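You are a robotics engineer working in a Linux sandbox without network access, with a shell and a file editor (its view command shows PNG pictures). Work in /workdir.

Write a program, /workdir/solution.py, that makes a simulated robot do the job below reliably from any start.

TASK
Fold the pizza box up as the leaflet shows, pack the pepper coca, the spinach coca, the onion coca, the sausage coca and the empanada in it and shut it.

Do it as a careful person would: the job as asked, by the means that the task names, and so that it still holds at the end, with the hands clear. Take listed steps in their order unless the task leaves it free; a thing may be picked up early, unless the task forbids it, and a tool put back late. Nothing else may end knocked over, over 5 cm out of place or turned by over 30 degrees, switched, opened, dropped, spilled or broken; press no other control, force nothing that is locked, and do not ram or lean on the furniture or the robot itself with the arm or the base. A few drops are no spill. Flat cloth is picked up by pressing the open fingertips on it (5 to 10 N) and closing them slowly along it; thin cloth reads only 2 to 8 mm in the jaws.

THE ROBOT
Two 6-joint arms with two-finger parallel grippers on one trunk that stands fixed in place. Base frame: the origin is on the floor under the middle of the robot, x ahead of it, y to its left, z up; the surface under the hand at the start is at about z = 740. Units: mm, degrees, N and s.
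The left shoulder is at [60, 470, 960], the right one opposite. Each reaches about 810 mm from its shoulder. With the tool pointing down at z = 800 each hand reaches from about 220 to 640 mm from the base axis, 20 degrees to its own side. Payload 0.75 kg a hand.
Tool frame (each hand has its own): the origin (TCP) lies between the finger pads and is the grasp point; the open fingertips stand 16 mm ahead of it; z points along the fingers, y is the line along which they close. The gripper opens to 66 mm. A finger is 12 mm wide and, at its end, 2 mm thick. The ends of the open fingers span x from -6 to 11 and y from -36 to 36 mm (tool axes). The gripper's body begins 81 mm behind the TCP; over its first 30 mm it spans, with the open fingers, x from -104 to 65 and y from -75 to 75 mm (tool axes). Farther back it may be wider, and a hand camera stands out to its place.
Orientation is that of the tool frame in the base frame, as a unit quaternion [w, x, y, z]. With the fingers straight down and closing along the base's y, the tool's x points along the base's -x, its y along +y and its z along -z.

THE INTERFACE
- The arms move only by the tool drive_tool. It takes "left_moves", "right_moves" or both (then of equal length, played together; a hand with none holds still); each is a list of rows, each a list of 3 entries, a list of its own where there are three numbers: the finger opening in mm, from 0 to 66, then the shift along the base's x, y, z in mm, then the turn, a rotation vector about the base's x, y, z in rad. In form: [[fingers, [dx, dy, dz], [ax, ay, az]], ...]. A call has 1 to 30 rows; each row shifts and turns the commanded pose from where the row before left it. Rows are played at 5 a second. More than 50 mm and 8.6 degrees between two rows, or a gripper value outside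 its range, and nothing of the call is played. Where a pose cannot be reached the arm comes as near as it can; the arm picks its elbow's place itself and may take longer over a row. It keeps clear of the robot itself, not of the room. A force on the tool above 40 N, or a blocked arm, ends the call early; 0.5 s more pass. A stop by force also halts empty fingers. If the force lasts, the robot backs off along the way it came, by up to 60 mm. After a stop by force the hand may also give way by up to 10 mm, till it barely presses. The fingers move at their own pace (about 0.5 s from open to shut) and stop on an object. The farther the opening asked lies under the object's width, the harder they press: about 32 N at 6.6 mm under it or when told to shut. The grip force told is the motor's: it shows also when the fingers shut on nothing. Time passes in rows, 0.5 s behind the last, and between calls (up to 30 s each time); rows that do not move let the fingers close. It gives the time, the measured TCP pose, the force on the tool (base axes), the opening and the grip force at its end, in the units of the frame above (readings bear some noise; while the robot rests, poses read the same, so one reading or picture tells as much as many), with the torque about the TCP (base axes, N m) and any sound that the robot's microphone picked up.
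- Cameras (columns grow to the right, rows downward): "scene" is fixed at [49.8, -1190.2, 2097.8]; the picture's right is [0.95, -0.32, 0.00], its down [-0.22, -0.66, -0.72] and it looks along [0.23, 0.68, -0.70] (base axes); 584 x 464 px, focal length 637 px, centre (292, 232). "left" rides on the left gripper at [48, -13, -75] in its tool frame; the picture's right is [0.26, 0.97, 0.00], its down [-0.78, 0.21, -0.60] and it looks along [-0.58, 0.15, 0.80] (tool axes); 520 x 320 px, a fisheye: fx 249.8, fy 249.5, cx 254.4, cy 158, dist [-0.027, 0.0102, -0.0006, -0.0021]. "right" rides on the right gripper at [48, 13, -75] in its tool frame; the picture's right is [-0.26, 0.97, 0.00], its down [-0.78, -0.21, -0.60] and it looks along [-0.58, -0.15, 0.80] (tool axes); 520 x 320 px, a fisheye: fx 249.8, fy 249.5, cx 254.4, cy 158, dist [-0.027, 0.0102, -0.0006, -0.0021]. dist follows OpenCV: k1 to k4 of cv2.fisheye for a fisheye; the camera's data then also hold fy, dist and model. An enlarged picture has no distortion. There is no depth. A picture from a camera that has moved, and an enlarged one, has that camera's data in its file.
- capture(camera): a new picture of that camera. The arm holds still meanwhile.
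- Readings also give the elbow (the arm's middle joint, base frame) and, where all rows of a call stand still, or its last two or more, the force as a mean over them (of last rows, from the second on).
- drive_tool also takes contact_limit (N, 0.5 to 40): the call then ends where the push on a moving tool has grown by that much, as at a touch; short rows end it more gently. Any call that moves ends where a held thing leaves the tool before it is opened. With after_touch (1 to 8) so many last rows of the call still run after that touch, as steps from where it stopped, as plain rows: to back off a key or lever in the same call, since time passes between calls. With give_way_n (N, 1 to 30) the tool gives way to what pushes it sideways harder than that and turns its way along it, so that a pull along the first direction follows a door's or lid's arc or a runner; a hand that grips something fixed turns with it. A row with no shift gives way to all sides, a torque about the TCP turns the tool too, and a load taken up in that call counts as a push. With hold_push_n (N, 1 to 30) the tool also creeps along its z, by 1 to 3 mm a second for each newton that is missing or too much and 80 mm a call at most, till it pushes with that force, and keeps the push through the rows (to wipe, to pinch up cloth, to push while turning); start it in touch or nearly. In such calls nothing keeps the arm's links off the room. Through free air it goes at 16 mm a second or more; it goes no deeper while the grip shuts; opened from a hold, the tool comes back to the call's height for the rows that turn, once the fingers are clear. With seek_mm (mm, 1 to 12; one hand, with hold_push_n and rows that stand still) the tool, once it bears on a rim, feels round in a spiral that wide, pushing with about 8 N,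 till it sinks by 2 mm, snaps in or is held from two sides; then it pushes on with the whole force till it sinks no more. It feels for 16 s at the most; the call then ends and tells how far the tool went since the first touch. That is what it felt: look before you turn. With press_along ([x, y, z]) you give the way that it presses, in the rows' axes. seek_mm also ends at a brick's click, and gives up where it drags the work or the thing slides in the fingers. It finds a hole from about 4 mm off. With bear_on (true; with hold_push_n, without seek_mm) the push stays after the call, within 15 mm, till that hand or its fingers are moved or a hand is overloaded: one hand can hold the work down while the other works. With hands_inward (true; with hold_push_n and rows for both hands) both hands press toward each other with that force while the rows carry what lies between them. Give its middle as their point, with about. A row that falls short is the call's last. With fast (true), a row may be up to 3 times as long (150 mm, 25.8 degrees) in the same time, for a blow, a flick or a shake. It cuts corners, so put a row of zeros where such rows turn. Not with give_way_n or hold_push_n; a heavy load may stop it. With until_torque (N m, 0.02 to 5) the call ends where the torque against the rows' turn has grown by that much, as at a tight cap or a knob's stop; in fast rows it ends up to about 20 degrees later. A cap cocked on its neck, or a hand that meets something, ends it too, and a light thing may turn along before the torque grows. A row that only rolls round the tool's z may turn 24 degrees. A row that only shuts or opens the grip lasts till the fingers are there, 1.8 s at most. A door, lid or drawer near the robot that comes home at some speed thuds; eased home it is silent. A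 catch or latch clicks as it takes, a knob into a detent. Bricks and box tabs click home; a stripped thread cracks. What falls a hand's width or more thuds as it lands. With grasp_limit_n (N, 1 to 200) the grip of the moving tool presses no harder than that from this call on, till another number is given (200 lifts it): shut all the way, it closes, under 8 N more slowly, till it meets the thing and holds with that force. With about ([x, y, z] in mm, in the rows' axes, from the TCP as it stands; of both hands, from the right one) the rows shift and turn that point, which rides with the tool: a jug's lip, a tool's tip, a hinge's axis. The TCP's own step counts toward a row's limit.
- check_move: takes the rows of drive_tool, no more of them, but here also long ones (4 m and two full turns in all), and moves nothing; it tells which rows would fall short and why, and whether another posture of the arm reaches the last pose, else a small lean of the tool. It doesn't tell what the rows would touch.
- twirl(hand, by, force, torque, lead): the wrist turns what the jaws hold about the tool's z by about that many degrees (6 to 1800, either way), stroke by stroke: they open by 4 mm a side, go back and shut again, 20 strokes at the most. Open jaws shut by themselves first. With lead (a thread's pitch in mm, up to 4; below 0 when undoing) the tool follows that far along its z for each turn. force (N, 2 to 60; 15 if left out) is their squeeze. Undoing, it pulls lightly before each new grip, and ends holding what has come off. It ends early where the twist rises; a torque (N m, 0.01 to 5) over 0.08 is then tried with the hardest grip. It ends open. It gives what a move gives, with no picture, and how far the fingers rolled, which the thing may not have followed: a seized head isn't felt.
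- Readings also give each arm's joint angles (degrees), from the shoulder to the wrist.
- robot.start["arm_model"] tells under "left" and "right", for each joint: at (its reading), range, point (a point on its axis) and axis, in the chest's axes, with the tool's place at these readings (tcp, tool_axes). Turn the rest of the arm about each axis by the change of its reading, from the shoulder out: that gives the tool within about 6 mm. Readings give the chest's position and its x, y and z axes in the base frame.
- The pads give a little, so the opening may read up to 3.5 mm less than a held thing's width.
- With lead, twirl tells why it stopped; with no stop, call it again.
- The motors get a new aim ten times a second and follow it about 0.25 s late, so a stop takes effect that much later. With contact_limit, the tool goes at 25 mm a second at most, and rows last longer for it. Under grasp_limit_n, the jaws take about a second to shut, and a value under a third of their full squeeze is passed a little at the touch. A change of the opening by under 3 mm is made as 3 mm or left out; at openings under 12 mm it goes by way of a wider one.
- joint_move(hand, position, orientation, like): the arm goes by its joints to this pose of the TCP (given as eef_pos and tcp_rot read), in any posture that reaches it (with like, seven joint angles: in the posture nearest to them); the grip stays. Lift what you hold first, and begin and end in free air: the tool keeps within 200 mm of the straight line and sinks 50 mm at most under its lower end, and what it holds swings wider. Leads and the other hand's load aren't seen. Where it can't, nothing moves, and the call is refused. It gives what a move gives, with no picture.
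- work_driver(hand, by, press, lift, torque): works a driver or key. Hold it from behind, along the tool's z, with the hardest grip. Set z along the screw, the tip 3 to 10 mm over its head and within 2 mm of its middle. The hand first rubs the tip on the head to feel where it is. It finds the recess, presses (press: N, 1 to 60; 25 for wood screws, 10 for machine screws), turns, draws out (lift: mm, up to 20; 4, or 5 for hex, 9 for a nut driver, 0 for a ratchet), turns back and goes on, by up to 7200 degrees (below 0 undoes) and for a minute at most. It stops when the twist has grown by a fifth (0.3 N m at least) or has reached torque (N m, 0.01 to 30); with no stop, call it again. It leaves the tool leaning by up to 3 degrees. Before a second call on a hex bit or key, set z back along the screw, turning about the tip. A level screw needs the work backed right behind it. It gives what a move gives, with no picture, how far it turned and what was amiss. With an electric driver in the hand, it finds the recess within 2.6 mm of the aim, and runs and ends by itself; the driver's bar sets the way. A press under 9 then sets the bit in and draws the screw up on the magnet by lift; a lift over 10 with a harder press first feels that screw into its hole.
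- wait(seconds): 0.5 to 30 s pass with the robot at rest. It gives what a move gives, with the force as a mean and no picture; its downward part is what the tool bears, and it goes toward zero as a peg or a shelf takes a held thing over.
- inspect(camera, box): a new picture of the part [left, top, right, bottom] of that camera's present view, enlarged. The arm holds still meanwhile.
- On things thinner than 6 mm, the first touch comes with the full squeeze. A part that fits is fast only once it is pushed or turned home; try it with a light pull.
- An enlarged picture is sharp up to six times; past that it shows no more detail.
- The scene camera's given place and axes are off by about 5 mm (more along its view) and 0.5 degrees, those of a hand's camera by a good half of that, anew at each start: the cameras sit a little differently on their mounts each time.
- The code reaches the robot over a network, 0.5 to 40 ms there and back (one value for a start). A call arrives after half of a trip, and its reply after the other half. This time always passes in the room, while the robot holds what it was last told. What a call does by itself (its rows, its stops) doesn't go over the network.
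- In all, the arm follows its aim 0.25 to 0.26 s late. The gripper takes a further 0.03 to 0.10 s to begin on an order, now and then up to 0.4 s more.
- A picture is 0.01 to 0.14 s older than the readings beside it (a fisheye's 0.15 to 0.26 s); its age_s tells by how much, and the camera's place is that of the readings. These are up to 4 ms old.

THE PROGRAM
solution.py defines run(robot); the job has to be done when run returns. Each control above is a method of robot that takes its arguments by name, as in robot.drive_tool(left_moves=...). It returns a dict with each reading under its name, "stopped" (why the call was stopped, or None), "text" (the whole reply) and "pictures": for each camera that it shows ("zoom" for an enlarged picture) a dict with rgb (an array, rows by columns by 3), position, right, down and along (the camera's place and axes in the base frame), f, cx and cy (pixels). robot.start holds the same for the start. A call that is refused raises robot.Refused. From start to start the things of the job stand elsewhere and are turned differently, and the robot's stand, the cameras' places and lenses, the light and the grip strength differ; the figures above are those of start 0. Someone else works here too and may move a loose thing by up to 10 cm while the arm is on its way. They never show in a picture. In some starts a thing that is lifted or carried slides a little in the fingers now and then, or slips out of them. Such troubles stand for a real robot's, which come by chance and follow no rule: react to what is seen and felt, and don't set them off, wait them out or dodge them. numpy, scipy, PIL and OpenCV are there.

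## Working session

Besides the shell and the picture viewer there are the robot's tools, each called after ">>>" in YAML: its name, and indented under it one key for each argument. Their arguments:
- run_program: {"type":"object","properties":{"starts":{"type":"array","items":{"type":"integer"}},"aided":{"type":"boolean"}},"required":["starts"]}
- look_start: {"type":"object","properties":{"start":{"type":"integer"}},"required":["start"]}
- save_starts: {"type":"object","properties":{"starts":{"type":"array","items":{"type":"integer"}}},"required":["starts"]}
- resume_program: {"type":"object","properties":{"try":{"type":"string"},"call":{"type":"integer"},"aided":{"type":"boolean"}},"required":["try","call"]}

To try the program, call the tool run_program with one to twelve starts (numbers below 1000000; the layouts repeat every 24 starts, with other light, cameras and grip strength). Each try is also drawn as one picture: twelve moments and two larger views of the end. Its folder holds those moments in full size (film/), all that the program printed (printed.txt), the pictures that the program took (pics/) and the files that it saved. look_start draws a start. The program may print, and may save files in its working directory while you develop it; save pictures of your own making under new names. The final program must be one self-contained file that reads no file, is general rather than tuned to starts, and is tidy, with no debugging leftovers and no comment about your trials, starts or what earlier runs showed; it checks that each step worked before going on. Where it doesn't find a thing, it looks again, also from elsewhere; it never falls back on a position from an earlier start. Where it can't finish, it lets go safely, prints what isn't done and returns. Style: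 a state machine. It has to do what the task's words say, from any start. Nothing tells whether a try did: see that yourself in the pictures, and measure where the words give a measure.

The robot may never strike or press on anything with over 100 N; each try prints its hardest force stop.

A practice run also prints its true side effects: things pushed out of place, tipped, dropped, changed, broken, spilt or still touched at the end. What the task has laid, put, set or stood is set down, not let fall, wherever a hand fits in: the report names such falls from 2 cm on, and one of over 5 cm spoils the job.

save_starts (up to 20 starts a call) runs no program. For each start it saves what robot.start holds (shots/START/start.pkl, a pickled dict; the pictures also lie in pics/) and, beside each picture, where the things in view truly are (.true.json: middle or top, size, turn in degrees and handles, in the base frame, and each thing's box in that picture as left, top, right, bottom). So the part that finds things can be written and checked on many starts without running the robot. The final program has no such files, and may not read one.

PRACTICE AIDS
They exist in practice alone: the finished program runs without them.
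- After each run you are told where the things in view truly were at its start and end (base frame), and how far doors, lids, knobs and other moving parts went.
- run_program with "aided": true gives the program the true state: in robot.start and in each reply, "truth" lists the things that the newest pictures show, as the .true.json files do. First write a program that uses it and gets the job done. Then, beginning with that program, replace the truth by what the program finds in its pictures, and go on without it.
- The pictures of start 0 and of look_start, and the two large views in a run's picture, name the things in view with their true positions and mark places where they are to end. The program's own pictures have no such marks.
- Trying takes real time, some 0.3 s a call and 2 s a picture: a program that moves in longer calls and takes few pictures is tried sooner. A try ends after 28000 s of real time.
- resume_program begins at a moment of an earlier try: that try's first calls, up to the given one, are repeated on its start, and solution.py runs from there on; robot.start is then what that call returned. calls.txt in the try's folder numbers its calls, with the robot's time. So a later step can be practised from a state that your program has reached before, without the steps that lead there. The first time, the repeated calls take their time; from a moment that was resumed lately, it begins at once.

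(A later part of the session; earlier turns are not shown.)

```bash
cd /workdir; cat src/e_z_food.py src/f_rig.py src/i_pack.py
```

```text
# ---------------------------------------------------------------- seeing the food

FOODS = ("pepper coca", "spinach coca", "onion coca", "sausage coca", "empanada")
FOOD_SIZE, CRUST_HEIGHT, TOPPING_HEIGHT, BOARD = np.array([56.0, 46.0]), 12.0, 16.0, 10.0
FOOD_POINTS = block_points((-28, 28), (-23, 23), (0, 20), spacing=5)
LIKELY = 0.42


class Food(namedtuple("Food", "score name place z")):
    """A food as it was seen: its (x, y, yaw) and the height that it lies on."""

    @property
    def pose(self):
        return planar(self.place, self.z)


def tint(rgb):
    """Two shades of colour that do not change with the brightness."""
    return np.float32(np.diff(np.log(rgb + 5)))


@lru_cache
def topping(name, cell):
    """The tints on top of a food, less their mean."""
    x, y = np.moveaxis(abs(Chart((-26, -20), (52.25, 40.25), 0.25).points), -1, 0)
    sauce, rings = (x < 23) & (y < 18), np.hypot(x - 12.5, y - 9)
    layers = {"pepper coca": (((x < 24) & (y < 19.5), (118, 44, 36)), ((x < 4.5) & (y < 19.5), (60, 51, 43))),
              "spinach coca": (((x / 22) ** 4 + (y / 18) ** 4 < 1, (56, 65, 44)),),
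              "onion coca": ((sauce, (127, 89, 44)), ((rings > 3.3) & (rings < 10.6), (145, 120, 87))),
              "sausage coca": ((sauce, (106, 48, 39)), (np.hypot(x - 12.5, y - 10.3) < 8, (82, 56, 52)))}
    rgb = np.full(x.shape + (3,), (155.0, 116, 74))
    for where, colour in layers.get(name, ()):
        rgb[where] = colour
    image = tint(cv2.GaussianBlur(rgb, (0, 0), 8)[::4 * cell, ::4 * cell])
    return image - image.mean((0, 1))


def crust_fit(chart, picture, camera):
    """For each spot of a chart, how clearly the colour fades on all four sides of a food lying there."""
    rgb, seen = chart.draw(picture, camera, CRUST_HEIGHT)
    chroma, sides = cv2.GaussianBlur(np.log(np.ptp(rgb, axis=2) + 15), (0, 0), 0.7), []
    cells = np.float32((chart.points - chart.corner) / chart.cell)
    for axis, half in enumerate(FOOD_SIZE / 2):
        rise = np.tanh(np.gradient(chroma, axis=axis) / 0.06) * seen
        line = ndimage.uniform_filter1d(rise, int((FOOD_SIZE[1 - axis] - 14) / chart.cell) | 1, 1 - axis)
        for way in (1, -1):
            skirt = np.maximum(way * (camera[axis, 3] - chart.points[..., axis]) - half, 0) * CRUST_HEIGHT / camera[2, 3]
            edges = [cells + np.float32(way * np.multiply.outer(out, np.eye(2)[axis]) / chart.cell) for out in (half, half + skirt)]
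            sides.append(np.max([-way * cv2.remap(line, edge[..., ::-1].copy(), None, cv2.INTER_LINEAR) for edge in edges], 0))
    return (np.min(sides, 0) + 2 * np.mean(sides, 0)) / 3


def food_fits(picture, camera, frame, reach, cell, names):
    """The best score and spot of each food within reach of a frame's origin, lying lengthwise along its x."""
    chart, camera = Chart((-reach, -reach), (2 * reach + cell,) * 2, cell), inverse(frame) @ camera
    crust = crust_fit(chart, picture, camera)
    tints = tint(cv2.GaussianBlur(chart.draw(picture, camera, TOPPING_HEIGHT)[0], (0, 0), 1.7 / cell))
    window = topping(FOODS[0], cell).shape[1::-1]
    spread = (cv2.blur(tints ** 2, window) - cv2.blur(tints, window) ** 2).sum(2)
    for name in names:
        model = topping(name, cell)
        contrast = (model ** 2).sum(2).mean()
        shared = sum(cv2.filter2D(tints[..., k], -1, model[..., k]) for k in (0, 1)) / np.prod(window)
        if contrast > 1e-6:
            score = np.minimum(0.7 * (2 * shared / (spread + contrast)).clip(0) ** 2 + 0.3 * crust, crust + 0.45)
        else:
            score = crust - 0.15 - np.maximum(spread / 0.004 - 0.25, 0)
        yield score.max(), placed(frame, np.r_[chart.points.reshape(-1, 2)[score.argmax()], 0])[:2]


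def find_foods(picture, camera, around, reach):
    """The foods that a picture shows round a point, if they lie about as high as it."""
    found = [Food(score, name, np.r_[spot, yaw], around[2]) for yaw in range(0, 180, 6) for name, (score, spot)
             in zip(FOODS, food_fits(picture, camera, planar([*around[:2], yaw], around[2]), reach, 2, FOODS))]
    foods = {}
    for food in sorted(found, key=lambda food: -food.score):
        if food.score > LIKELY and all(length((food.place - other.place)[:2]) > 36 for other in foods.values()):
            foods.setdefault(food.name, food)
    return foods


def measure_food(picture, camera, food):
    """A closer fit of a food's place, and of its height from how large it looks."""
    fits, depth = [], camera[2, 3] - food.z - CRUST_HEIGHT
    for rise, twist in product(range(-15, 16, 3), range(-6, 7, 2)):
        middle = camera[:2, 3] + (food.place[:2] - camera[:2, 3]) * (1 - rise / depth)
        (score, spot), = food_fits(picture, camera, planar([*middle, food.place[2] + twist], food.z + rise), 40, 1, [food.name])
        fits.append((score, *spot, food.place[2] + twist, food.z + rise))
    scores, values = np.array(fits)[:, 0], np.array(fits)[:, 1:]
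    *place, z = np.average(values, 0, np.exp((scores - scores.max()) / 0.02))
    return Food(scores.max(), food.name, np.array(place), z)


# ---------------------------------------------------------------- the robot

class Rig:
    """Both arms with their cameras, and what is known of the box and the room."""
    MOST_ROWS, ROW_SHIFT, ROW_TURN = 30, 49.0, 8.5

    def __init__(self, robot):
        self.robot, self.reply = robot, robot.start
        self.tracker, self.room = Tracker(), Room()
        self.arms = Arm(self, "left"), Arm(self, "right")
        self.foods, self.packed = {}, {}

    @property
    def box(self):
        return planar(self.tracker.place)

    @property
    def angles(self):
        return self.tracker.angles

    def assume_moved(self, way, mm, degrees):
        """The box has gone some way, given in its own frame."""
        self.tracker.assume_place(np.r_[placed(self.box, np.r_[way[:2], 0])[:2], self.tracker.place[2] + way[2]], mm, degrees)

    # ---- moving

    def move(self, ways, pace=30, spin=6, free=False, late=False, laden=False, **options):
        """Play each arm's steps together.

        free: the move ends in free air. late: the fingers keep time with the arm, which lags a row.
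        laden: a thing leaving the fingers ends the move.
        """
        plans = {arm: arm.plan(steps, pace, spin) for arm, steps in ways.items()}
        count = max(map(len, plans.values())) + free + late
        for arm, plan in plans.items():
            plan += plan[-1:] * (count - len(plan))
            if late:
                plan[:] = [state._replace(width=before.width) for state, before in zip(plan, [arm.drive] + plan)]
        done = false_alarms = 0
        while done < count:
            rows, reached = self.rows(plans, done)
            self.reply = self.robot.drive_tool(**{f"{arm.name}_moves": rows[arm] for arm in plans}, **options)
            why = self.reply["stopped"]
            if why:
                for arm in self.arms:
                    plans.setdefault(arm, [arm.drive] * count)
                    arm.take_stop()
                false_alarms += 1
                if laden or "held thing" not in why or false_alarms > 3:
                    raise Stopped(why)
                row = re.search(r"row (\d+)", why)
                done = reached[min(int(row.group(1)), len(reached)) - 1] if row else done
                continue
            done = reached[-1] + 1
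            for arm, plan in plans.items():
                arm.drive = plan[done - 1]
                if any(key.startswith(f"{arm.name} hand out") for key in self.reply):
                    arm.take_shortfall()
        if free:
            for arm in ways:
                arm.learn_bias()

    def rows(self, plans, first):
        """As many rows as one call takes, and for each the state that it leads to."""
        rows, reached = {arm: [] for arm in plans}, []
        last = {arm: arm.drive.command for arm in plans}
        for k in range(first, max(map(len, plans.values()))):
            ways = {arm: difference(plan[k].command, last[arm]) for arm, plan in plans.items()}
            parts = int(max(max(length(w[:3]) / self.ROW_SHIFT, length(w[3:]) / self.ROW_TURN) for w in ways.values())) + 1
            if len(reached) + parts > self.MOST_ROWS:
                break
            for arm, way in ways.items():
                rows[arm] += [[plans[arm][k].width, list(way[:3] / parts), list(np.radians(way[3:]) / parts)]] * parts
                last[arm] = plans[arm][k].command
            reached += [k] * parts
        return rows, reached

    def wait(self, seconds):
        while seconds >= 0.5:
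            self.reply = self.robot.wait(seconds=float(min(seconds, 30)))
            seconds -= 30

    def safe_height(self, between=None):
        """How high the tool clears the box, anywhere or on the straight way between two poses."""
        card = placed(self.box, card_points(self.angles))
        if between:
            card = card[cKDTree(np.linspace(*between, 20)[:, :2, 3]).query(card[:, :2])[0] < 130]
        return card[:, 2].max(initial=TABLE + 30) + FINGERTIP + 30

    def fly(self, arm, goal, width=OPEN):
        self.make_way({arm: goal})
        arm.glide(*arm.route(goal, width, self.safe_height()))

    def make_way(self, goals):
        """Park each idle arm that is in the way of the other one."""
        for arm, goal in goals.items():
            if not arm.other.holding:
                route = arm.cloud([step.pose for step in arm.route(goal, OPEN, self.safe_height())])
                if cKDTree(route).query(arm.other.cloud([arm.other.aim]), distance_upper_bound=60)[0].min() < 50:
                    self.park(arm.other)

    def park(self, *arms):
        self.move({arm: arm.route(pose((300, 380 * arm.side, 980), DOWN), OPEN, self.safe_height()) for arm in arms},
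                  pace=45, spin=8, free=True)

    # ---- looking

    def picture(self, arm):
        reply = self.robot.capture(camera=arm.name)
        if f"{arm.name}_eef_pos" in reply:
            self.reply = reply
        return self.masked(arm, reply["pictures"][arm.name])

    def masked(self, arm, data):
        picture = Picture(data, arm)
        if arm.width > 30:
            self.tracker.fit_fingers(picture)
        parts = hand_parts(arm.pose, arm.width)[:2] + arm.other.linkage.parts(arm.other.pose, arm.other.width)
        picture.hide(self.tracker.camera(picture), parts)
        return picture

    def look(self, arm):
        """Update the box from where this hand is. Tells whether the picture agrees with what is known."""
        return self.tracker.fit_box(self.picture(arm))

    def vantages(self, target):
        """Hands and poses from which a point is well seen, the handiest first."""
        for arm in sorted(self.arms, key=lambda arm: length(target - arm.linkage.shoulder)):
            out = arm.outward(target)
            views = (pose(target + [-60, 50 * arm.side, 230], DOWN), pose(target - 110 * out + 170 * Z, arm.natural(target)),
                     pose(target + [-130, 150 * arm.side, 280], DOWN))
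            for view in views:
                view[2, 3] = max(view[2, 3], self.safe_height())
                if self.comfort(arm, view[None]) > 0.3:
                    yield arm, view

    def comfort(self, arm, paths):
        """How well an arm can play each path, in its joints and clear of the room."""
        ease = np.array(arm.ease(paths))
        likely = ease > 0
        ease[likely] = np.minimum(ease[likely], self.room.ease(paths[likely]))
        return ease

    def look_for_foods(self, arm, around, reach=190):
        """The foods that this hand sees round a point."""
        picture = self.picture(arm)
        return find_foods(picture, self.tracker.camera(picture), around, reach)

    def in_tray(self, food):
        """Where a food lies in the box's frame, if it lies within the walls."""
        u, v, _ = placed(inverse(self.box), food.pose[:3, 3])
        return np.array([u, v, food.place[2] - self.tracker.place[2]]) if abs(u) < 95 and abs(v) < 85 else None

    def inspect(self, creases=(), within=1.5, first=None):
        """Look at the box, if given with one hand from where it is, until its place and these creases are known well."""
        poses = panel_poses(self.angles)
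        middles = [placed(poses[name], PANEL_POINTS[name].mean(0)) for name in creases]
        views = list(self.vantages(placed(self.box, np.mean(middles + [Y * 30], 0) * [1, 1, 0])))
        for arm, view in ([(first, None)] if first else []) + views:
            if view is not None:
                self.fly(arm, view)
            if not self.look(arm):
                self.tracker.loosen(max(15, self.tracker.place_doubt[0]), 5)
            elif self.tracker.knows(creases, within):
                return True
        return False


# ---------------------------------------------------------------- packing

class Pack(Skill):
    """Take a food lightly, by its long sides where the arm can, and set it down at a place (u, v, yaw) in the tray."""
    # the middle of the front row comes first, for later the fingers have no room there
    PLACES = np.array([(0, -26, 90), (-58, -31, 0), (58, -31, 0), (-33, 39, 90), (33, 39, 90)], float)
    SQUEEZE, ABOVE_BASE = 3.5, 4.0

    def __init__(self, rig, food, place):
        super().__init__(rig)
        self.food, self.place = food, place

    def ways(self):
        packed = [place for name, place in self.rig.packed.items() if name != self.food.name]
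        kept = [place for place in self.PLACES if all(length((place - other)[:2]) > 30 for other in packed + [self.place])]
        lying = [placed(planar(place, THICKNESS), FOOD_POINTS) for place in packed + kept]
        things, neighbours = cKDTree(np.vstack([card_points(self.angles, ["base"])] + lying[:len(packed)])), cKDTree(np.vstack(lying))
        for heading, turned, tipped in product(range(0, 360, 90), range(0, 360, 90), range(-32, 33, 8)):
            self.setup(heading, turned, tipped)
            hands = hand_parts(self.outline()[0], self.span + 8) + hand_parts(inverse(self.rig.box) @ self.picking(), OPEN)
            gap = min(things.query(np.vstack(hands), distance_upper_bound=8)[0].min(), 8)
            if gap > 3 and neighbours.query(placed(self.lying, FOOD_POINTS))[0].min() > 3:
                yield abs(tipped) / 70 + (heading % 180) / 300 + (turned % 180) / 900 + (8 - gap) / 15, heading, turned, tipped

    def setup(self, heading, turned, tipped):
        self.span = FOOD_SIZE[int(heading % 180 == 0)]
        self.grasp = tip_at(Z * (4 + 5 * abs(sin(tipped))), leaning(turn(Z, heading)[:, 0], tipped))
        self.lying = planar(self.place + turned * Z, THICKNESS + self.ABOVE_BASE)

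    def picking(self):
        return self.food.pose @ self.grasp

    def outline(self):
        return [self.lying @ self.grasp]

    @cached_property
    def picks(self):
        """For each way, the pose that takes the food."""
        return np.reshape([self.setup(*settings) or self.picking() for settings in self.table[0]], (-1, 1, 4, 4))

    def ratings(self, arm, boxes):
        clear = self.rig.comfort(arm, pose(45 * Z) @ self.picks) + 0.2
        upright = np.maximum(1 - 1.4 * self.table[1], 0.02)
        return np.minimum(super().ratings(arm, boxes), np.min([arm.ease(self.picks), clear, upright], 0))

    def run(self):
        self.aim_at_food()
        self.take()
        self.carry()
        self.set_down()

    def aim_at_food(self):
        """Look at the food from ever closer, and stay with it while it has hardly moved."""
        rig, arm, name = self.rig, self.arm, self.food.name
        rig.packed.pop(name, None)
        rig.fly(arm, shifted(self.picking(), 85 * Z + 15 * self.picking()[:3, 0]))
        for closer in (True, False):
            picture = rig.picture(arm)
            camera = self.tracker.camera(picture)
            found = find_foods(picture, camera, self.food.pose[:3, 3], 140).get(name)
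            found = found and measure_food(picture, camera, found)
            if not found or found.score < LIKELY:
                del rig.foods[name]
                raise Stopped(f"the {name} is not where it was")
            level = TABLE + (THICKNESS if rig.in_tray(found) is not None else BOARD if found.z > TABLE + BOARD / 2 - 1 else 0)
            moved = found.place - self.food.place
            moved[2] = wrapped(2 * moved[2]) / 2
            rig.foods[name] = self.food = found._replace(place=self.food.place + moved, z=np.clip(found.z, level - 3, level + 2))
            if length(moved) > (30 if closer else 12):
                raise Stopped(f"the {name} has been moved")
            arm.glide(Step(shifted(self.picking(), (42 if closer else 24) * Z)), pace=15)

    def take(self):
        arm = self.arm
        arm.move(Step(self.picking()), STILL, pace=8)
        arm.move(Step(width=0), STILL, STILL, STILL, grasp_limit_n=self.SQUEEZE)
        for _ in range(4):
            width = arm.width
            arm.move(STILL, STILL)
            if abs(arm.width - width) < 0.5:
                break
        if abs(arm.width - self.span + 1) > 5:
            raise Stopped(f"the {self.food.name} is not in the fingers")
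        self.hold_as(self.food)

    def hold_as(self, food):
        """Take in where the food is in the fingers, which centre it and line it up between them."""
        off, closing = (inverse(food.pose) @ self.arm.pose - self.grasp)[:3, 3], self.grasp[:3, 1]
        self.grasp = shifted(self.grasp, off - closing * (off @ closing))

    def held(self):
        """Where the food in the fingers should be now."""
        T = self.arm.pose @ inverse(self.grasp)
        return self.food._replace(place=np.r_[T[:2, 3], bearing(T[1, 0], T[0, 0])], z=T[2, 3])

    def carry(self):
        """Bring the food low over its place, and look there at it and at the box."""
        rig, arm = self.rig, self.arm
        over = shifted(rig.box @ self.outline()[0], 68 * Z)
        del rig.foods[self.food.name]
        arm.move(Step(shifted(arm.aim, 10 * Z)), Step(shifted(arm.aim, 45 * Z)), pace=15, laden=True)
        arm.move(*arm.route(over, None, rig.safe_height((arm.aim, over)) - 8), pace=25, free=True, laden=True)
        picture = rig.picture(arm)
        seen = measure_food(picture, self.tracker.camera(picture), self.held())
        if arm.width < self.span - 8:
            raise Stopped(f"the {self.food.name} has slipped out")
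        if seen.score > LIKELY - 0.1:
            self.hold_as(seen._replace(z=min(seen.z, self.held().z)))
        picture.hide(self.tracker.camera(picture), [placed(self.held().pose, FOOD_POINTS)])
        self.tracker.loosen(2.5, 1)
        if not self.tracker.fit_box(picture):
            self.tracker.loosen(40, 8)
            self.tracker.fit_box(picture)

    def set_down(self):
        arm, placing = self.arm, self.outline()[0]
        arm.move(self.step(shifted(placing, 68 * Z)), self.step(shifted(placing, 24 * Z)), pace=12, free=True, laden=True)
        arm.move(self.step(shifted(placing, 22 * Z)), self.step(placing), STILL, pace=7, laden=True)
        arm.move(Step(width=self.span + 8), STILL, STILL)
        arm.glide(self.step(shifted(placing, 25 * Z)), self.step(shifted(placing, 70 * Z)), pace=15)
        arm.glide(Step(shifted(arm.aim, 40 * Z + 20 * arm.aim[:3, 0]), OPEN))
```

```bash
cd /workdir; cat src/g_skills.py
```

```text
# ---------------------------------------------------------------- moves on the box

Way = namedtuple("Way", "merit arm settings path")


class Skill:
    """A move that can be made in several ways, each given by a few tool poses in the box's frame."""
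    ENOUGH, WIDTH, BERTH = 1.2, OPEN, 20

    def __init__(self, rig, angles=None):
        self.rig, self.tracker = rig, rig.tracker
        self.angles = rig.angles if angles is None else angles
        self.way, self.arm, self.helpers = None, None, []

    def ways(self):
        """Each way's drawback, followed by its settings."""
        raise NotImplementedError

    def setup(self, *settings):
        raise NotImplementedError

    def outline(self):
        """The poses that the hand must be able to take, in their order."""
        raise NotImplementedError

    def firm_spots(self):
        """The points that the hand presses on, which need the table under them."""
        return [np.zeros(3)]

    # ---- planning

    @cached_property
    def table(self):
        """The settings, drawbacks, outlines and firm spots of all ways."""
        rows = []
        for drawback, *settings in self.ways():
            self.setup(*settings)
            rows.append((settings, drawback, self.outline(), self.firm_spots()))
        settings, *columns = zip(*rows) if rows else ([], [], np.zeros((0, 1, 4, 4)), np.zeros((0, 1, 3)))
        return (settings, *map(np.array, columns))

    def ratings(self, arm, boxes):
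        """How comfortable each way is for an arm, with the box at each of these poses."""
        *_, paths, spots = self.table
        firm = (placed(boxes[:, None], spots)[..., 0].min(-1) - Room.FIRM_FROM) / 5 + 1
        return np.minimum(self.rig.comfort(arm, boxes[:, None, None] @ paths), firm)

    def best_comfort(self, arm, boxes):
        parts = np.array_split(boxes, len(boxes) * len(self.table[0]) // 20000 + 1)
        return np.concatenate([self.ratings(arm, part).max(1, initial=-9) for part in parts])

    def comfort(self, boxes):
        """How comfortable the best way is, the other hand's part included."""
        best = np.full(len(boxes), -9.0)
        for arm in self.rig.arms:
            comfort = self.best_comfort(arm, boxes)
            for helper in self.helpers:
                likely = comfort > np.maximum(best, 0)
                comfort[likely] = np.minimum(comfort[likely], helper.best_comfort(arm.other, boxes[likely]))
            best = np.maximum(best, comfort)
        return best

    def ranked(self, arms, box):
        """The ways that can be played, the best first."""
        found = [Way(min(comfort, self.ENOUGH) - drawback * np.clip(comfort, 0.3, 1), arm, settings, box @ path) for arm in arms
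                 for comfort, settings, drawback, path in zip(self.ratings(arm, box[None])[0], *self.table[:3]) if comfort > 0]
        return sorted(found, key=lambda way: -way.merit)

    def adopt(self, way):
        self.way, self.arm = way, way.arm
        self.setup(*way.settings)

    def swept(self, ways):
        """The room that an arm needs for each of its ways, coming and going included."""
        paths = np.array([way.path for way in ways])
        return ways[0].arm.cloud(np.concatenate([paths, pose(70 * Z) @ paths[:, [0, -1]]], 1), self.WIDTH)

    def choose(self, box, variety=0):
        """Settle on a good way that leaves the other hand room for its part. Tells whether there is one."""
        options = []
        for arm in self.rig.arms:
            ways = self.ranked([arm], box)
            for way in ways[:4] + ways[4::len(ways) // 8 + 1]:
                self.adopt(way)
                parts = [helper.beside(self, box) for helper in self.helpers]
                if all(parts):
                    options.append((way.merit + sum(part.merit for part in parts) / 2, way, parts))
        options.sort(key=lambda option: -option[0])
        good = [option for option in options if option[0] > options[0][0] - 0.5]
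        if good:
            _, way, parts = good[variety % len(good)]
            for skill, part in zip([self] + self.helpers, [way] + parts):
                skill.adopt(part)
        return bool(good)

    def beside(self, main, box):
        """The other hand's best way that keeps clear of a move, if there is one."""
        taken, ways, best = cKDTree(self.taken_by(main, box)), self.ranked([main.arm.other], box), None
        while ways and not (best and best.merit >= ways[0].merit):
            some, ways = ways[:40], ways[40:]
            for way, gap in zip(some, taken.query(self.swept(some)[:, ::3], distance_upper_bound=50)[0].min(1)):
                merit = way.merit + (min(gap, 50) - 50) / 15
                if gap > self.BERTH and not (best and best.merit >= merit):
                    best = way._replace(merit=merit)
        return best

    def taken_by(self, main, box):
        return main.swept([main.way])[0]

    # ---- playing

    def step(self, T=None, width=None, force=None):
        """A step given in the box's frame."""
        box = self.rig.box
        return Step(None if T is None else box @ T, width, None if force is None else box[:3, :3] @ force)

    def tip(self, y=0.0, x=2.5):
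        """Where a spot of the fingertips' plane is, in the box's frame."""
        return placed(inverse(self.rig.box) @ self.arm.pose, [x, y, FINGERTIP])

    def fly(self, T, width=None):
        self.rig.fly(self.arm, self.rig.box @ T, self.WIDTH if width is None else width)

    def sight(self, T, width=None):
        """Hover at a pose and take a close look at the box."""
        self.fly(T, width)
        self.tracker.loosen(2.5, 1)
        if not self.rig.look(self.arm):
            raise Stopped("the box is not where it was")

    def hover(self, T, width=None):
        """Come to rest at a pose in free air."""
        self.arm.glide(self.step(T, width), pace=15)
        if length(difference(self.arm.aim, self.rig.box @ T)[:3]) > 2:
            self.arm.glide(self.step(T), pace=15)

    def lift_off(self):
        lift_off(self.rig, self.arm)


class Hold(Skill):
    """Press the box to the table with both fingertips, on card that lies flat, while it stays or moves some way."""

    def __init__(self, rig, spots, travel=np.zeros(3), angles=None):
        super().__init__(rig, angles)
        self.spots, self.travel = spots, travel

    def ways(self):
        raised = card_points(self.angles)
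        raised = cKDTree(np.vstack([raised[raised[:, 2] > 9], Z * 1e3]))
        fingers = np.vstack(hand_parts(np.eye(4), self.WIDTH)[:2])
        for spot, heading, tipped in product(self.spots, range(0, 360, 30), (8, 22, 36)):
            self.setup(spot, heading, tipped)
            if raised.query(placed(self.pressing, fingers), distance_upper_bound=12)[0].min() > 9:
                yield tipped / 70 + length(spot - self.spots[0]) / 250, spot, heading, tipped

    def setup(self, spot, heading, tipped):
        self.spot = np.r_[spot, THICKNESS]
        self.pressing = tip_at(self.spot, leaning(turn(Z, heading)[:, 0], tipped), x=7.0)

    def outline(self):
        return [self.pressing] + [planar(self.travel, 0) @ self.pressing] * bool(self.travel.any())

    def firm_spots(self):
        return [self.spot, placed(planar(self.travel, 0), self.spot)]

    def take(self):
        touch_down(self.rig, {self.arm: self.rig.box @ self.pressing}, 9)
        self.arm.move(Step(force=self.arm.push_for(29, 22)), STILL)


def touch_down(rig, goals, force):
    """Bring open fingertips down on the card and press."""
    rig.make_way(goals)
    rig.move({arm: arm.route(shifted(T, 20 * Z), OPEN, rig.safe_height()) for arm, T in goals.items()}, 45, 8, free=True)
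    rig.move({arm: [Step(shifted(T, 10 * Z)), Step(shifted(T, 5 * Z)), Step(shifted(T, 2 * Z)), Step(T), Step(force=-force * Z), STILL]
              for arm, T in goals.items()}, 12)
    for arm in goals:
        arm.holding = True


def lift_off(rig, *arms):
    for arm in arms:
        arm.holding = False
    rig.move({arm: [RELAX, Step(shifted(arm.aim, 12 * Z)), Step(shifted(arm.aim, 80 * Z))] for arm in arms}, 35, free=True)


class Drag:
    """Slide the flat blank some way, given in its own frame, with a fingertip of each hand on it."""
    FORCE = 9.0
    SPOTS = grid((0, -55, 55), (0, -50, 50, 180, 230, 275, -120))

    def __init__(self, rig, travel):
        self.rig, self.travel, self.holds = rig, travel, []

    def choose(self, box):
        hold = Hold(self.rig, self.SPOTS, self.travel)
        options = [{tuple(way.settings[0]): way for way in hold.ranked([arm], box)[::-1]}.values() for arm in self.rig.arms]

        def merit(pair):
            apart = (box[:2, :2] @ (pair[0].settings[0] - pair[1].settings[0]))[1]
            return min(way.merit for way in pair) + min(apart, 360) / 120

        for pair in sorted(product(*options), key=merit, reverse=True)[:12]:
            if cKDTree(hold.swept(pair[:1])[0]).query(hold.swept(pair[1:])[0])[0].min() > 35:
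                self.holds = [Hold(self.rig, self.SPOTS, self.travel) for _ in pair]
                for hold, way in zip(self.holds, pair):
                    hold.adopt(way)
                return True
        return False

    def run(self):
        rig, box, down = self.rig, self.rig.box, -self.FORCE * Z
        slides = {hold: placed(box @ planar(self.travel, 0), hold.spot) - placed(box, hold.spot) for hold in self.holds}
        shares = np.linspace(0, 1, int(max(map(length, slides.values())) / 8) + 3)[1:]
        arms = [hold.arm for hold in self.holds]
        touch_down(rig, {hold.arm: box @ hold.pressing for hold in self.holds}, self.FORCE)
        rig.assume_moved(self.travel, 10, 3)
        rig.move({hold.arm: [Step(box @ planar(self.travel * share, 0) @ hold.pressing, None,
                                  down + capped(slides[hold] / 2, self.FORCE / 2)) for share in shares] + [STILL]
                  for hold in self.holds})
        for _ in range(4):
            if max(length(arm.miss()[:2]) for arm in arms) < 2.5:
                break
            rig.move({arm: [Step(force=arm.force_to_arrive(2, 12)), STILL] for arm in arms})
        rig.move({arm: [Step(force=down)] for arm in arms})
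        lift_off(rig, *arms)


class Grip(Skill):
    """Pinch a side wall from above, to hold the box or to carry it some way, given in its own frame."""
    WIDTH, DEPTH = 30.0, 23.0

    def __init__(self, rig, spots, travel=np.zeros(3), angles=None):
        super().__init__(rig, angles)
        self.spots, self.travel = spots, travel

    def ways(self):
        for name, v, flip, tipped in product(SIDES, self.spots, (1, -1), (0, -10, 10, -20, 20)):
            if self.angles[name] > 70:
                yield abs(tipped) / 60 + abs(v - self.spots[0]) / 100, name, v, flip, tipped

    def setup(self, name, v, flip, tipped):
        up = PANELS[name].out
        self.name = name
        self.pinch = tip_at(PANELS[name].crease + up * (WALL - self.DEPTH) + Y * v,
                            attitude(Y * sin(tipped) - up * cos(tipped), Z * flip))

    def at(self, angle=None):
        return panel_poses({self.name: self.angles[self.name] if angle is None else angle})[self.name] @ self.pinch

    def outline(self):
        return [planar(self.travel * share, 0) @ self.at() for share in (0, 0.5, 1)]

    def take(self):
        self.sight(backed(self.at(), 85), 40)
        self.angles = self.rig.angles
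        self.hover(backed(self.at(), self.DEPTH + 12), self.WIDTH)
        self.arm.move(self.step(self.at()), pace=12)
        self.arm.move(Step(width=0), STILL, grasp_limit_n=200)
        self.arm.holding = True
        if not 0.8 < self.arm.width < 7:
            raise Stopped("the side wall is not in the fingers")

    def let_go(self):
        self.arm.holding = False
        self.arm.glide(RELAX, Step(width=24), STILL, Step(backed(self.arm.aim, 30)), Step(backed(self.arm.aim, 90), 40), pace=30)

    def run(self):
        self.take()
        count = int(max(length(self.travel[:2]) / 12, abs(self.travel[2]) / 3)) + 2
        steps = [self.step(planar(self.travel * share, 3) @ self.at()) for share in np.linspace(0, 1, count)]
        self.rig.assume_moved(self.travel, 5, 3)
        self.arm.move(*steps, self.step(self.at()), STILL, pace=14)
        self.let_go()


# ---------------------------------------------------------------- sides, ears, wings and flap

class FlapSkill(Skill):
    """A move on a side, a wing or the flap while the panel that it hangs on lies flat."""
    LEEWAY = {**dict.fromkeys(SIDES, 65), **dict.fromkeys(WINGS, 35), FLAP: 55}

    def __init__(self, rig, name, angles=None):
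        super().__init__(rig, angles)
        self.name, self.panel = name, PANELS[name]
        self.out, self.axis = self.panel.out, np.cross(self.panel.out, Z)
        self.span = ((self.panel.outline - self.panel.crease[:2]) @ self.out[:2]).max()

    def ways(self):
        for along, heading, tipped in product((0, -0.5, 0.5, -1, 1), (1, -1), (6, 12, 18)):
            yield tipped / 40 + abs(along) / 5, along, heading, tipped

    def setup(self, along, heading, tipped):
        """The fingers close across the crease and lean a little along it, so that one corner of each tip leads."""
        self.hinge = self.panel.crease + self.axis * along * self.LEEWAY[self.name]
        R = leaning(self.axis * heading, tipped)
        self.outer = np.sign(R[:, 1] @ self.out)
        self.upright = turn(Z, -6 * np.sign(np.cross(Z, R[:, 0]) @ self.out)) @ R

    def finger_at(self, point, tilt, width, finger):
        """The pose with the outer (1) or the inner (-1) fingertip at a point, tilted the way the card folds."""
        return tip_at(point, turn(self.axis, tilt) @ self.upright, finger * self.outer * width / 2, 7.5)


class Pry(FlapSkill):
    """Start a crease from flat: one fingertip pins the card inside it, the other lifts the free edge."""
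    GAP, FIRST_TILT, LAST_TILT = 62.5, -3.3, 38

    def anchor(self):
        return self.hinge - self.out * (self.GAP - self.span) + THICKNESS * Z

    def firm_spots(self):
        return [self.anchor()]

    def outline(self):
        return [self.finger_at(self.anchor(), tilt, width, -1) for tilt, width in ((0, OPEN), (20, 60), (40, 57))]

    def pinned(self, anchor, tilt, width, squeeze=0.0, force=None):
        return self.step(self.finger_at(anchor, tilt, width, -1), width - squeeze, force)

    def anchored(self):
        """Where the inner fingertip has got to."""
        return self.tip(-self.outer * self.arm.width / 2, 7.5)

    def run(self):
        arm, anchor, tilt, inward = self.arm, self.anchor(), self.FIRST_TILT, -2 * self.out
        self.sight(self.finger_at(anchor + 70 * Z, tilt, OPEN, -1))
        self.hover(self.finger_at(anchor + 10 * Z, tilt, OPEN, -1))
        self.tracker.loosen(10, 3.5, [self.name], 8)
        arm.move(self.pinned(anchor, tilt, OPEN), Step(force=-12 * Z), STILL, pace=3, grasp_limit_n=200)
        anchor[2] = self.anchored()[2]
        arm.fix_lag(*(self.pinned(anchor, t, self.GAP).pose for t in (tilt, 16)))
        arm.move(self.pinned(anchor, tilt, OPEN, 0, inward - 20 * Z), self.pinned(anchor, tilt, self.GAP, 6), STILL, STILL,
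                 late=True)
        arm.move(self.step(force=inward + arm.push_for(30)))
        for bent in (3, 9, 14, 18, 22, 26, 31, 37, 44, 52):
            width = arm.width
            slid = self.out * np.clip((self.anchored() - anchor) @ self.out, -2, self.GAP - width + 2)
            needed = bearing(self.span * sin(bent) - THICKNESS, self.span * cos(bent) + max(width + 2 - self.span, 0)) + 0.5
            if needed > self.LAST_TILT + 3 or width < self.span - 9:
                break
            tilt, push = min(needed, self.LAST_TILT), inward + arm.push_for(30 if bent < 19 else 27)
            arm.move(self.pinned(anchor + slid, tilt, width, min(11, 6 + bent / 3), push), spin=4)
            if bent > 3 and arm.reading("grip_force") < 3:
                break
        self.tracker.assume_angle(self.name, max(float(springback(bent)) - 5, self.angles[self.name]), 7)
        arm.move(self.pinned(self.anchored(), tilt, arm.width, 0, -10 * Z), Step(force=-4 * Z))
        arm.fixed_lag = None
        arm.glide(RELAX, *(Step(shifted(arm.aim, rise * Z)) for rise in (5, 12, 22, 40)),
                  self.pinned(self.anchor() + 70 * Z, self.FIRST_TILT, OPEN), pace=25)


class Press(FlapSkill):
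    """Fold a started crease over with the pad of the outer finger, while the other hand holds the box."""
    TILT, WIDTH, FROM_EDGE, MOMENT = -6, 60.0, 11.0, 200.0

    def __init__(self, rig, name, goal=150.0, seconds=0.0, angles=None):
        super().__init__(rig, name, angles)
        self.goal, self.seconds, self.level = goal, seconds, 0.0
        self.start = float(np.clip(self.angles.get(name, 0), 6, 110))
        if name in SIDES:
            spots = np.r_[grid((0, -55, 55), (0, -50, 50)), grid((0,), (115, -115))]
        else:
            spots = grid((0, -45, 45), (250, 215, 285, 180))
        self.helpers = [Hold(rig, spots, angles=angles)]

    def firm_spots(self):
        return [self.hinge - 12 * self.out]

    def contact(self, angle):
        """Where the fingertip is when the card stands at an angle: under its edge at first, then on its back."""
        along, back = self.out * cos(angle) + Z * sin(angle), self.out * sin(angle) - Z * cos(angle)
        edge = self.hinge + (Z + back) * THICKNESS / 2 + self.span * along
        if angle >= 80:
            return edge - self.FROM_EDGE * along
        first = min(self.span * sin(self.start) - 1, self.FROM_EDGE)
        below = np.interp(angle, (50, 80), (first, self.FROM_EDGE))
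        return edge - below * (Z + 0.19 * self.out)

    def at(self, angle, off=0.0):
        return self.finger_at(self.contact(angle) + off + self.level * Z, self.TILT, self.WIDTH, 1)

    def outline(self):
        return [self.at(self.start, 7 * self.out), self.at(70), self.at(self.goal)]

    def push(self, angle, bent):
        """The force on card that is bent so far beyond its rest."""
        strength = self.MOMENT / (self.span - self.FROM_EDGE) * np.clip(bent / 40, 0, 1)
        return strength * (Z * cos(angle) - self.out * sin(angle)) - self.out * np.interp(angle, (45, 80), (3, 0))

    def fingertip(self):
        return self.tip(self.outer * self.WIDTH / 2, 7.5) - self.level * Z

    def find_table(self):
        """Touch the table beside the card's edge, so that the fingertip is sure to pass under it."""
        down = self.at(self.start, 7 * self.out - self.contact(self.start)[2] * Z)
        self.arm.move(self.step(down), Step(force=-9 * Z), STILL, pace=5)
        self.level = float(np.clip(self.fingertip()[2], -4, 4))

    def reached(self):
        inward, up = (self.fingertip() - self.hinge - Z * THICKNESS / 2) @ np.c_[-self.out, Z]
        return 180 - bearing(up, inward) + np.degrees(THICKNESS / 2 / np.hypot(inward, up))

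    def run(self):
        rig, arm, (holder,) = self.rig, self.arm, self.helpers
        holder.take()
        clear = 7 * self.out + (self.span * sin(self.start) + 10 - self.contact(self.start)[2]) * Z
        self.sight(self.at(self.start, clear + 40 * Z))
        self.start = float(np.clip(rig.angles[self.name], 6, 110))
        self.hover(self.at(self.start, clear))
        if self.start < 20:
            self.find_table()
        else:
            self.hover(self.at(self.start, 7 * self.out))
        self.tracker.loosen(4, 2, CREASES, 0.5)
        self.tracker.assume_angle(self.name, (self.start + springback(self.goal)) / 2, 30)
        for ear in (name for name in CREASES if PANELS[name].parent == self.name):
            self.tracker.assume_angle(ear, min(rig.angles[ear], -15), 12)
        aim = min(self.goal, 138) if self.name in SIDES else self.goal
        angles = np.linspace(self.start, aim, int((aim - self.start) / 6) + 2)
        arm.move(RELAX, self.step(self.at(self.start), None, self.push(self.start, 0)), STILL, pace=3)
        arm.move(*(self.step(self.at(a), None, self.push(a, a - self.start)) for a in angles[1:]), STILL)
        for _ in range(6):
            lacking = self.goal - self.reached()
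            if abs(lacking) < 1.5 or lacking > 0 and length(arm.felt) > 24:
                break
            aim += np.clip(0.8 * lacking, -8, 4)
            arm.move(self.step(self.at(aim)), STILL)
        rig.wait(self.seconds)
        rest = springback(self.goal)
        arm.move(*(self.step(self.at(a), None, self.push(a, a - rest - 10) * (a > rest)) for a in np.linspace(aim, rest, 9)[1:]))
        arm.glide(self.step(self.at(rest, 10 * self.out), None, NO_FORCE), self.step(self.at(rest, 10 * self.out + 70 * Z)), pace=25)
        holder.lift_off()


class Twist(Skill):
    """Fold an ear in: pinch it from above and swing it round its crease, while the other hand holds the box."""
    WIDTH = 30.0

    def __init__(self, rig, name, goal=160.0, seconds=0.0, angles=None):
        super().__init__(rig, angles)
        self.name, self.goal, self.seconds = name, goal, seconds
        self.panel, self.start = PANELS[name], self.angles.get(name, 0)
        self.depth = np.interp(goal, (155, 168), (20, 13))
        spots = (170, 240, -160) if name in FRONT_EARS else (-130, -160, -50, 230, 275)
        self.helpers = [Hold(rig, grid((0,), spots), angles=angles)]

    def ways(self):
        return [(0, 1), (0, -1)]

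    def setup(self, flip):
        self.flip = flip

    def at(self, angle, above=0.0):
        side = self.panel.parent
        up = PANELS[side].out
        spot = self.panel.crease + up * (49.4 - self.depth + above) + self.panel.out * (36 + self.depth / 3)
        poses = panel_poses({side: min(self.angles.get(side, 90), 91), self.name: angle})
        return poses[self.name] @ tip_at(spot, attitude(-up, Z * self.flip))

    def outline(self):
        return [self.at(angle) for angle in np.linspace(self.start, self.goal, 5)]

    def run(self):
        rig, arm, (holder,) = self.rig, self.arm, self.helpers
        holder.take()
        self.sight(self.at(self.start, 75), 40)
        self.angles, self.start = rig.angles, rig.angles[self.name]
        self.hover(self.at(self.start, self.depth + 12), self.WIDTH)
        rest = springback(self.goal) + 3 * (self.seconds > 0)
        self.tracker.loosen(4, 2, [self.panel.parent], 1.5)
        self.tracker.assume_angle(self.name, (self.start + rest) / 2, 30)
        arm.move(self.step(self.at(self.start)), pace=10)
        arm.move(Step(width=0), STILL, grasp_limit_n=200)
        arm.move(*(self.step(self.at(a)) for a in np.linspace(self.start, self.goal, 22)[1:]), STILL, spin=8)
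        rig.wait(self.seconds)
        arm.move(*(self.step(self.at(a)) for a in np.linspace(self.goal, rest, 10)[1:]), spin=8)
        arm.glide(Step(width=22), STILL, self.step(self.at(rest, 35)), self.step(self.at(rest, 90), 40), pace=30)
        holder.lift_off()
```

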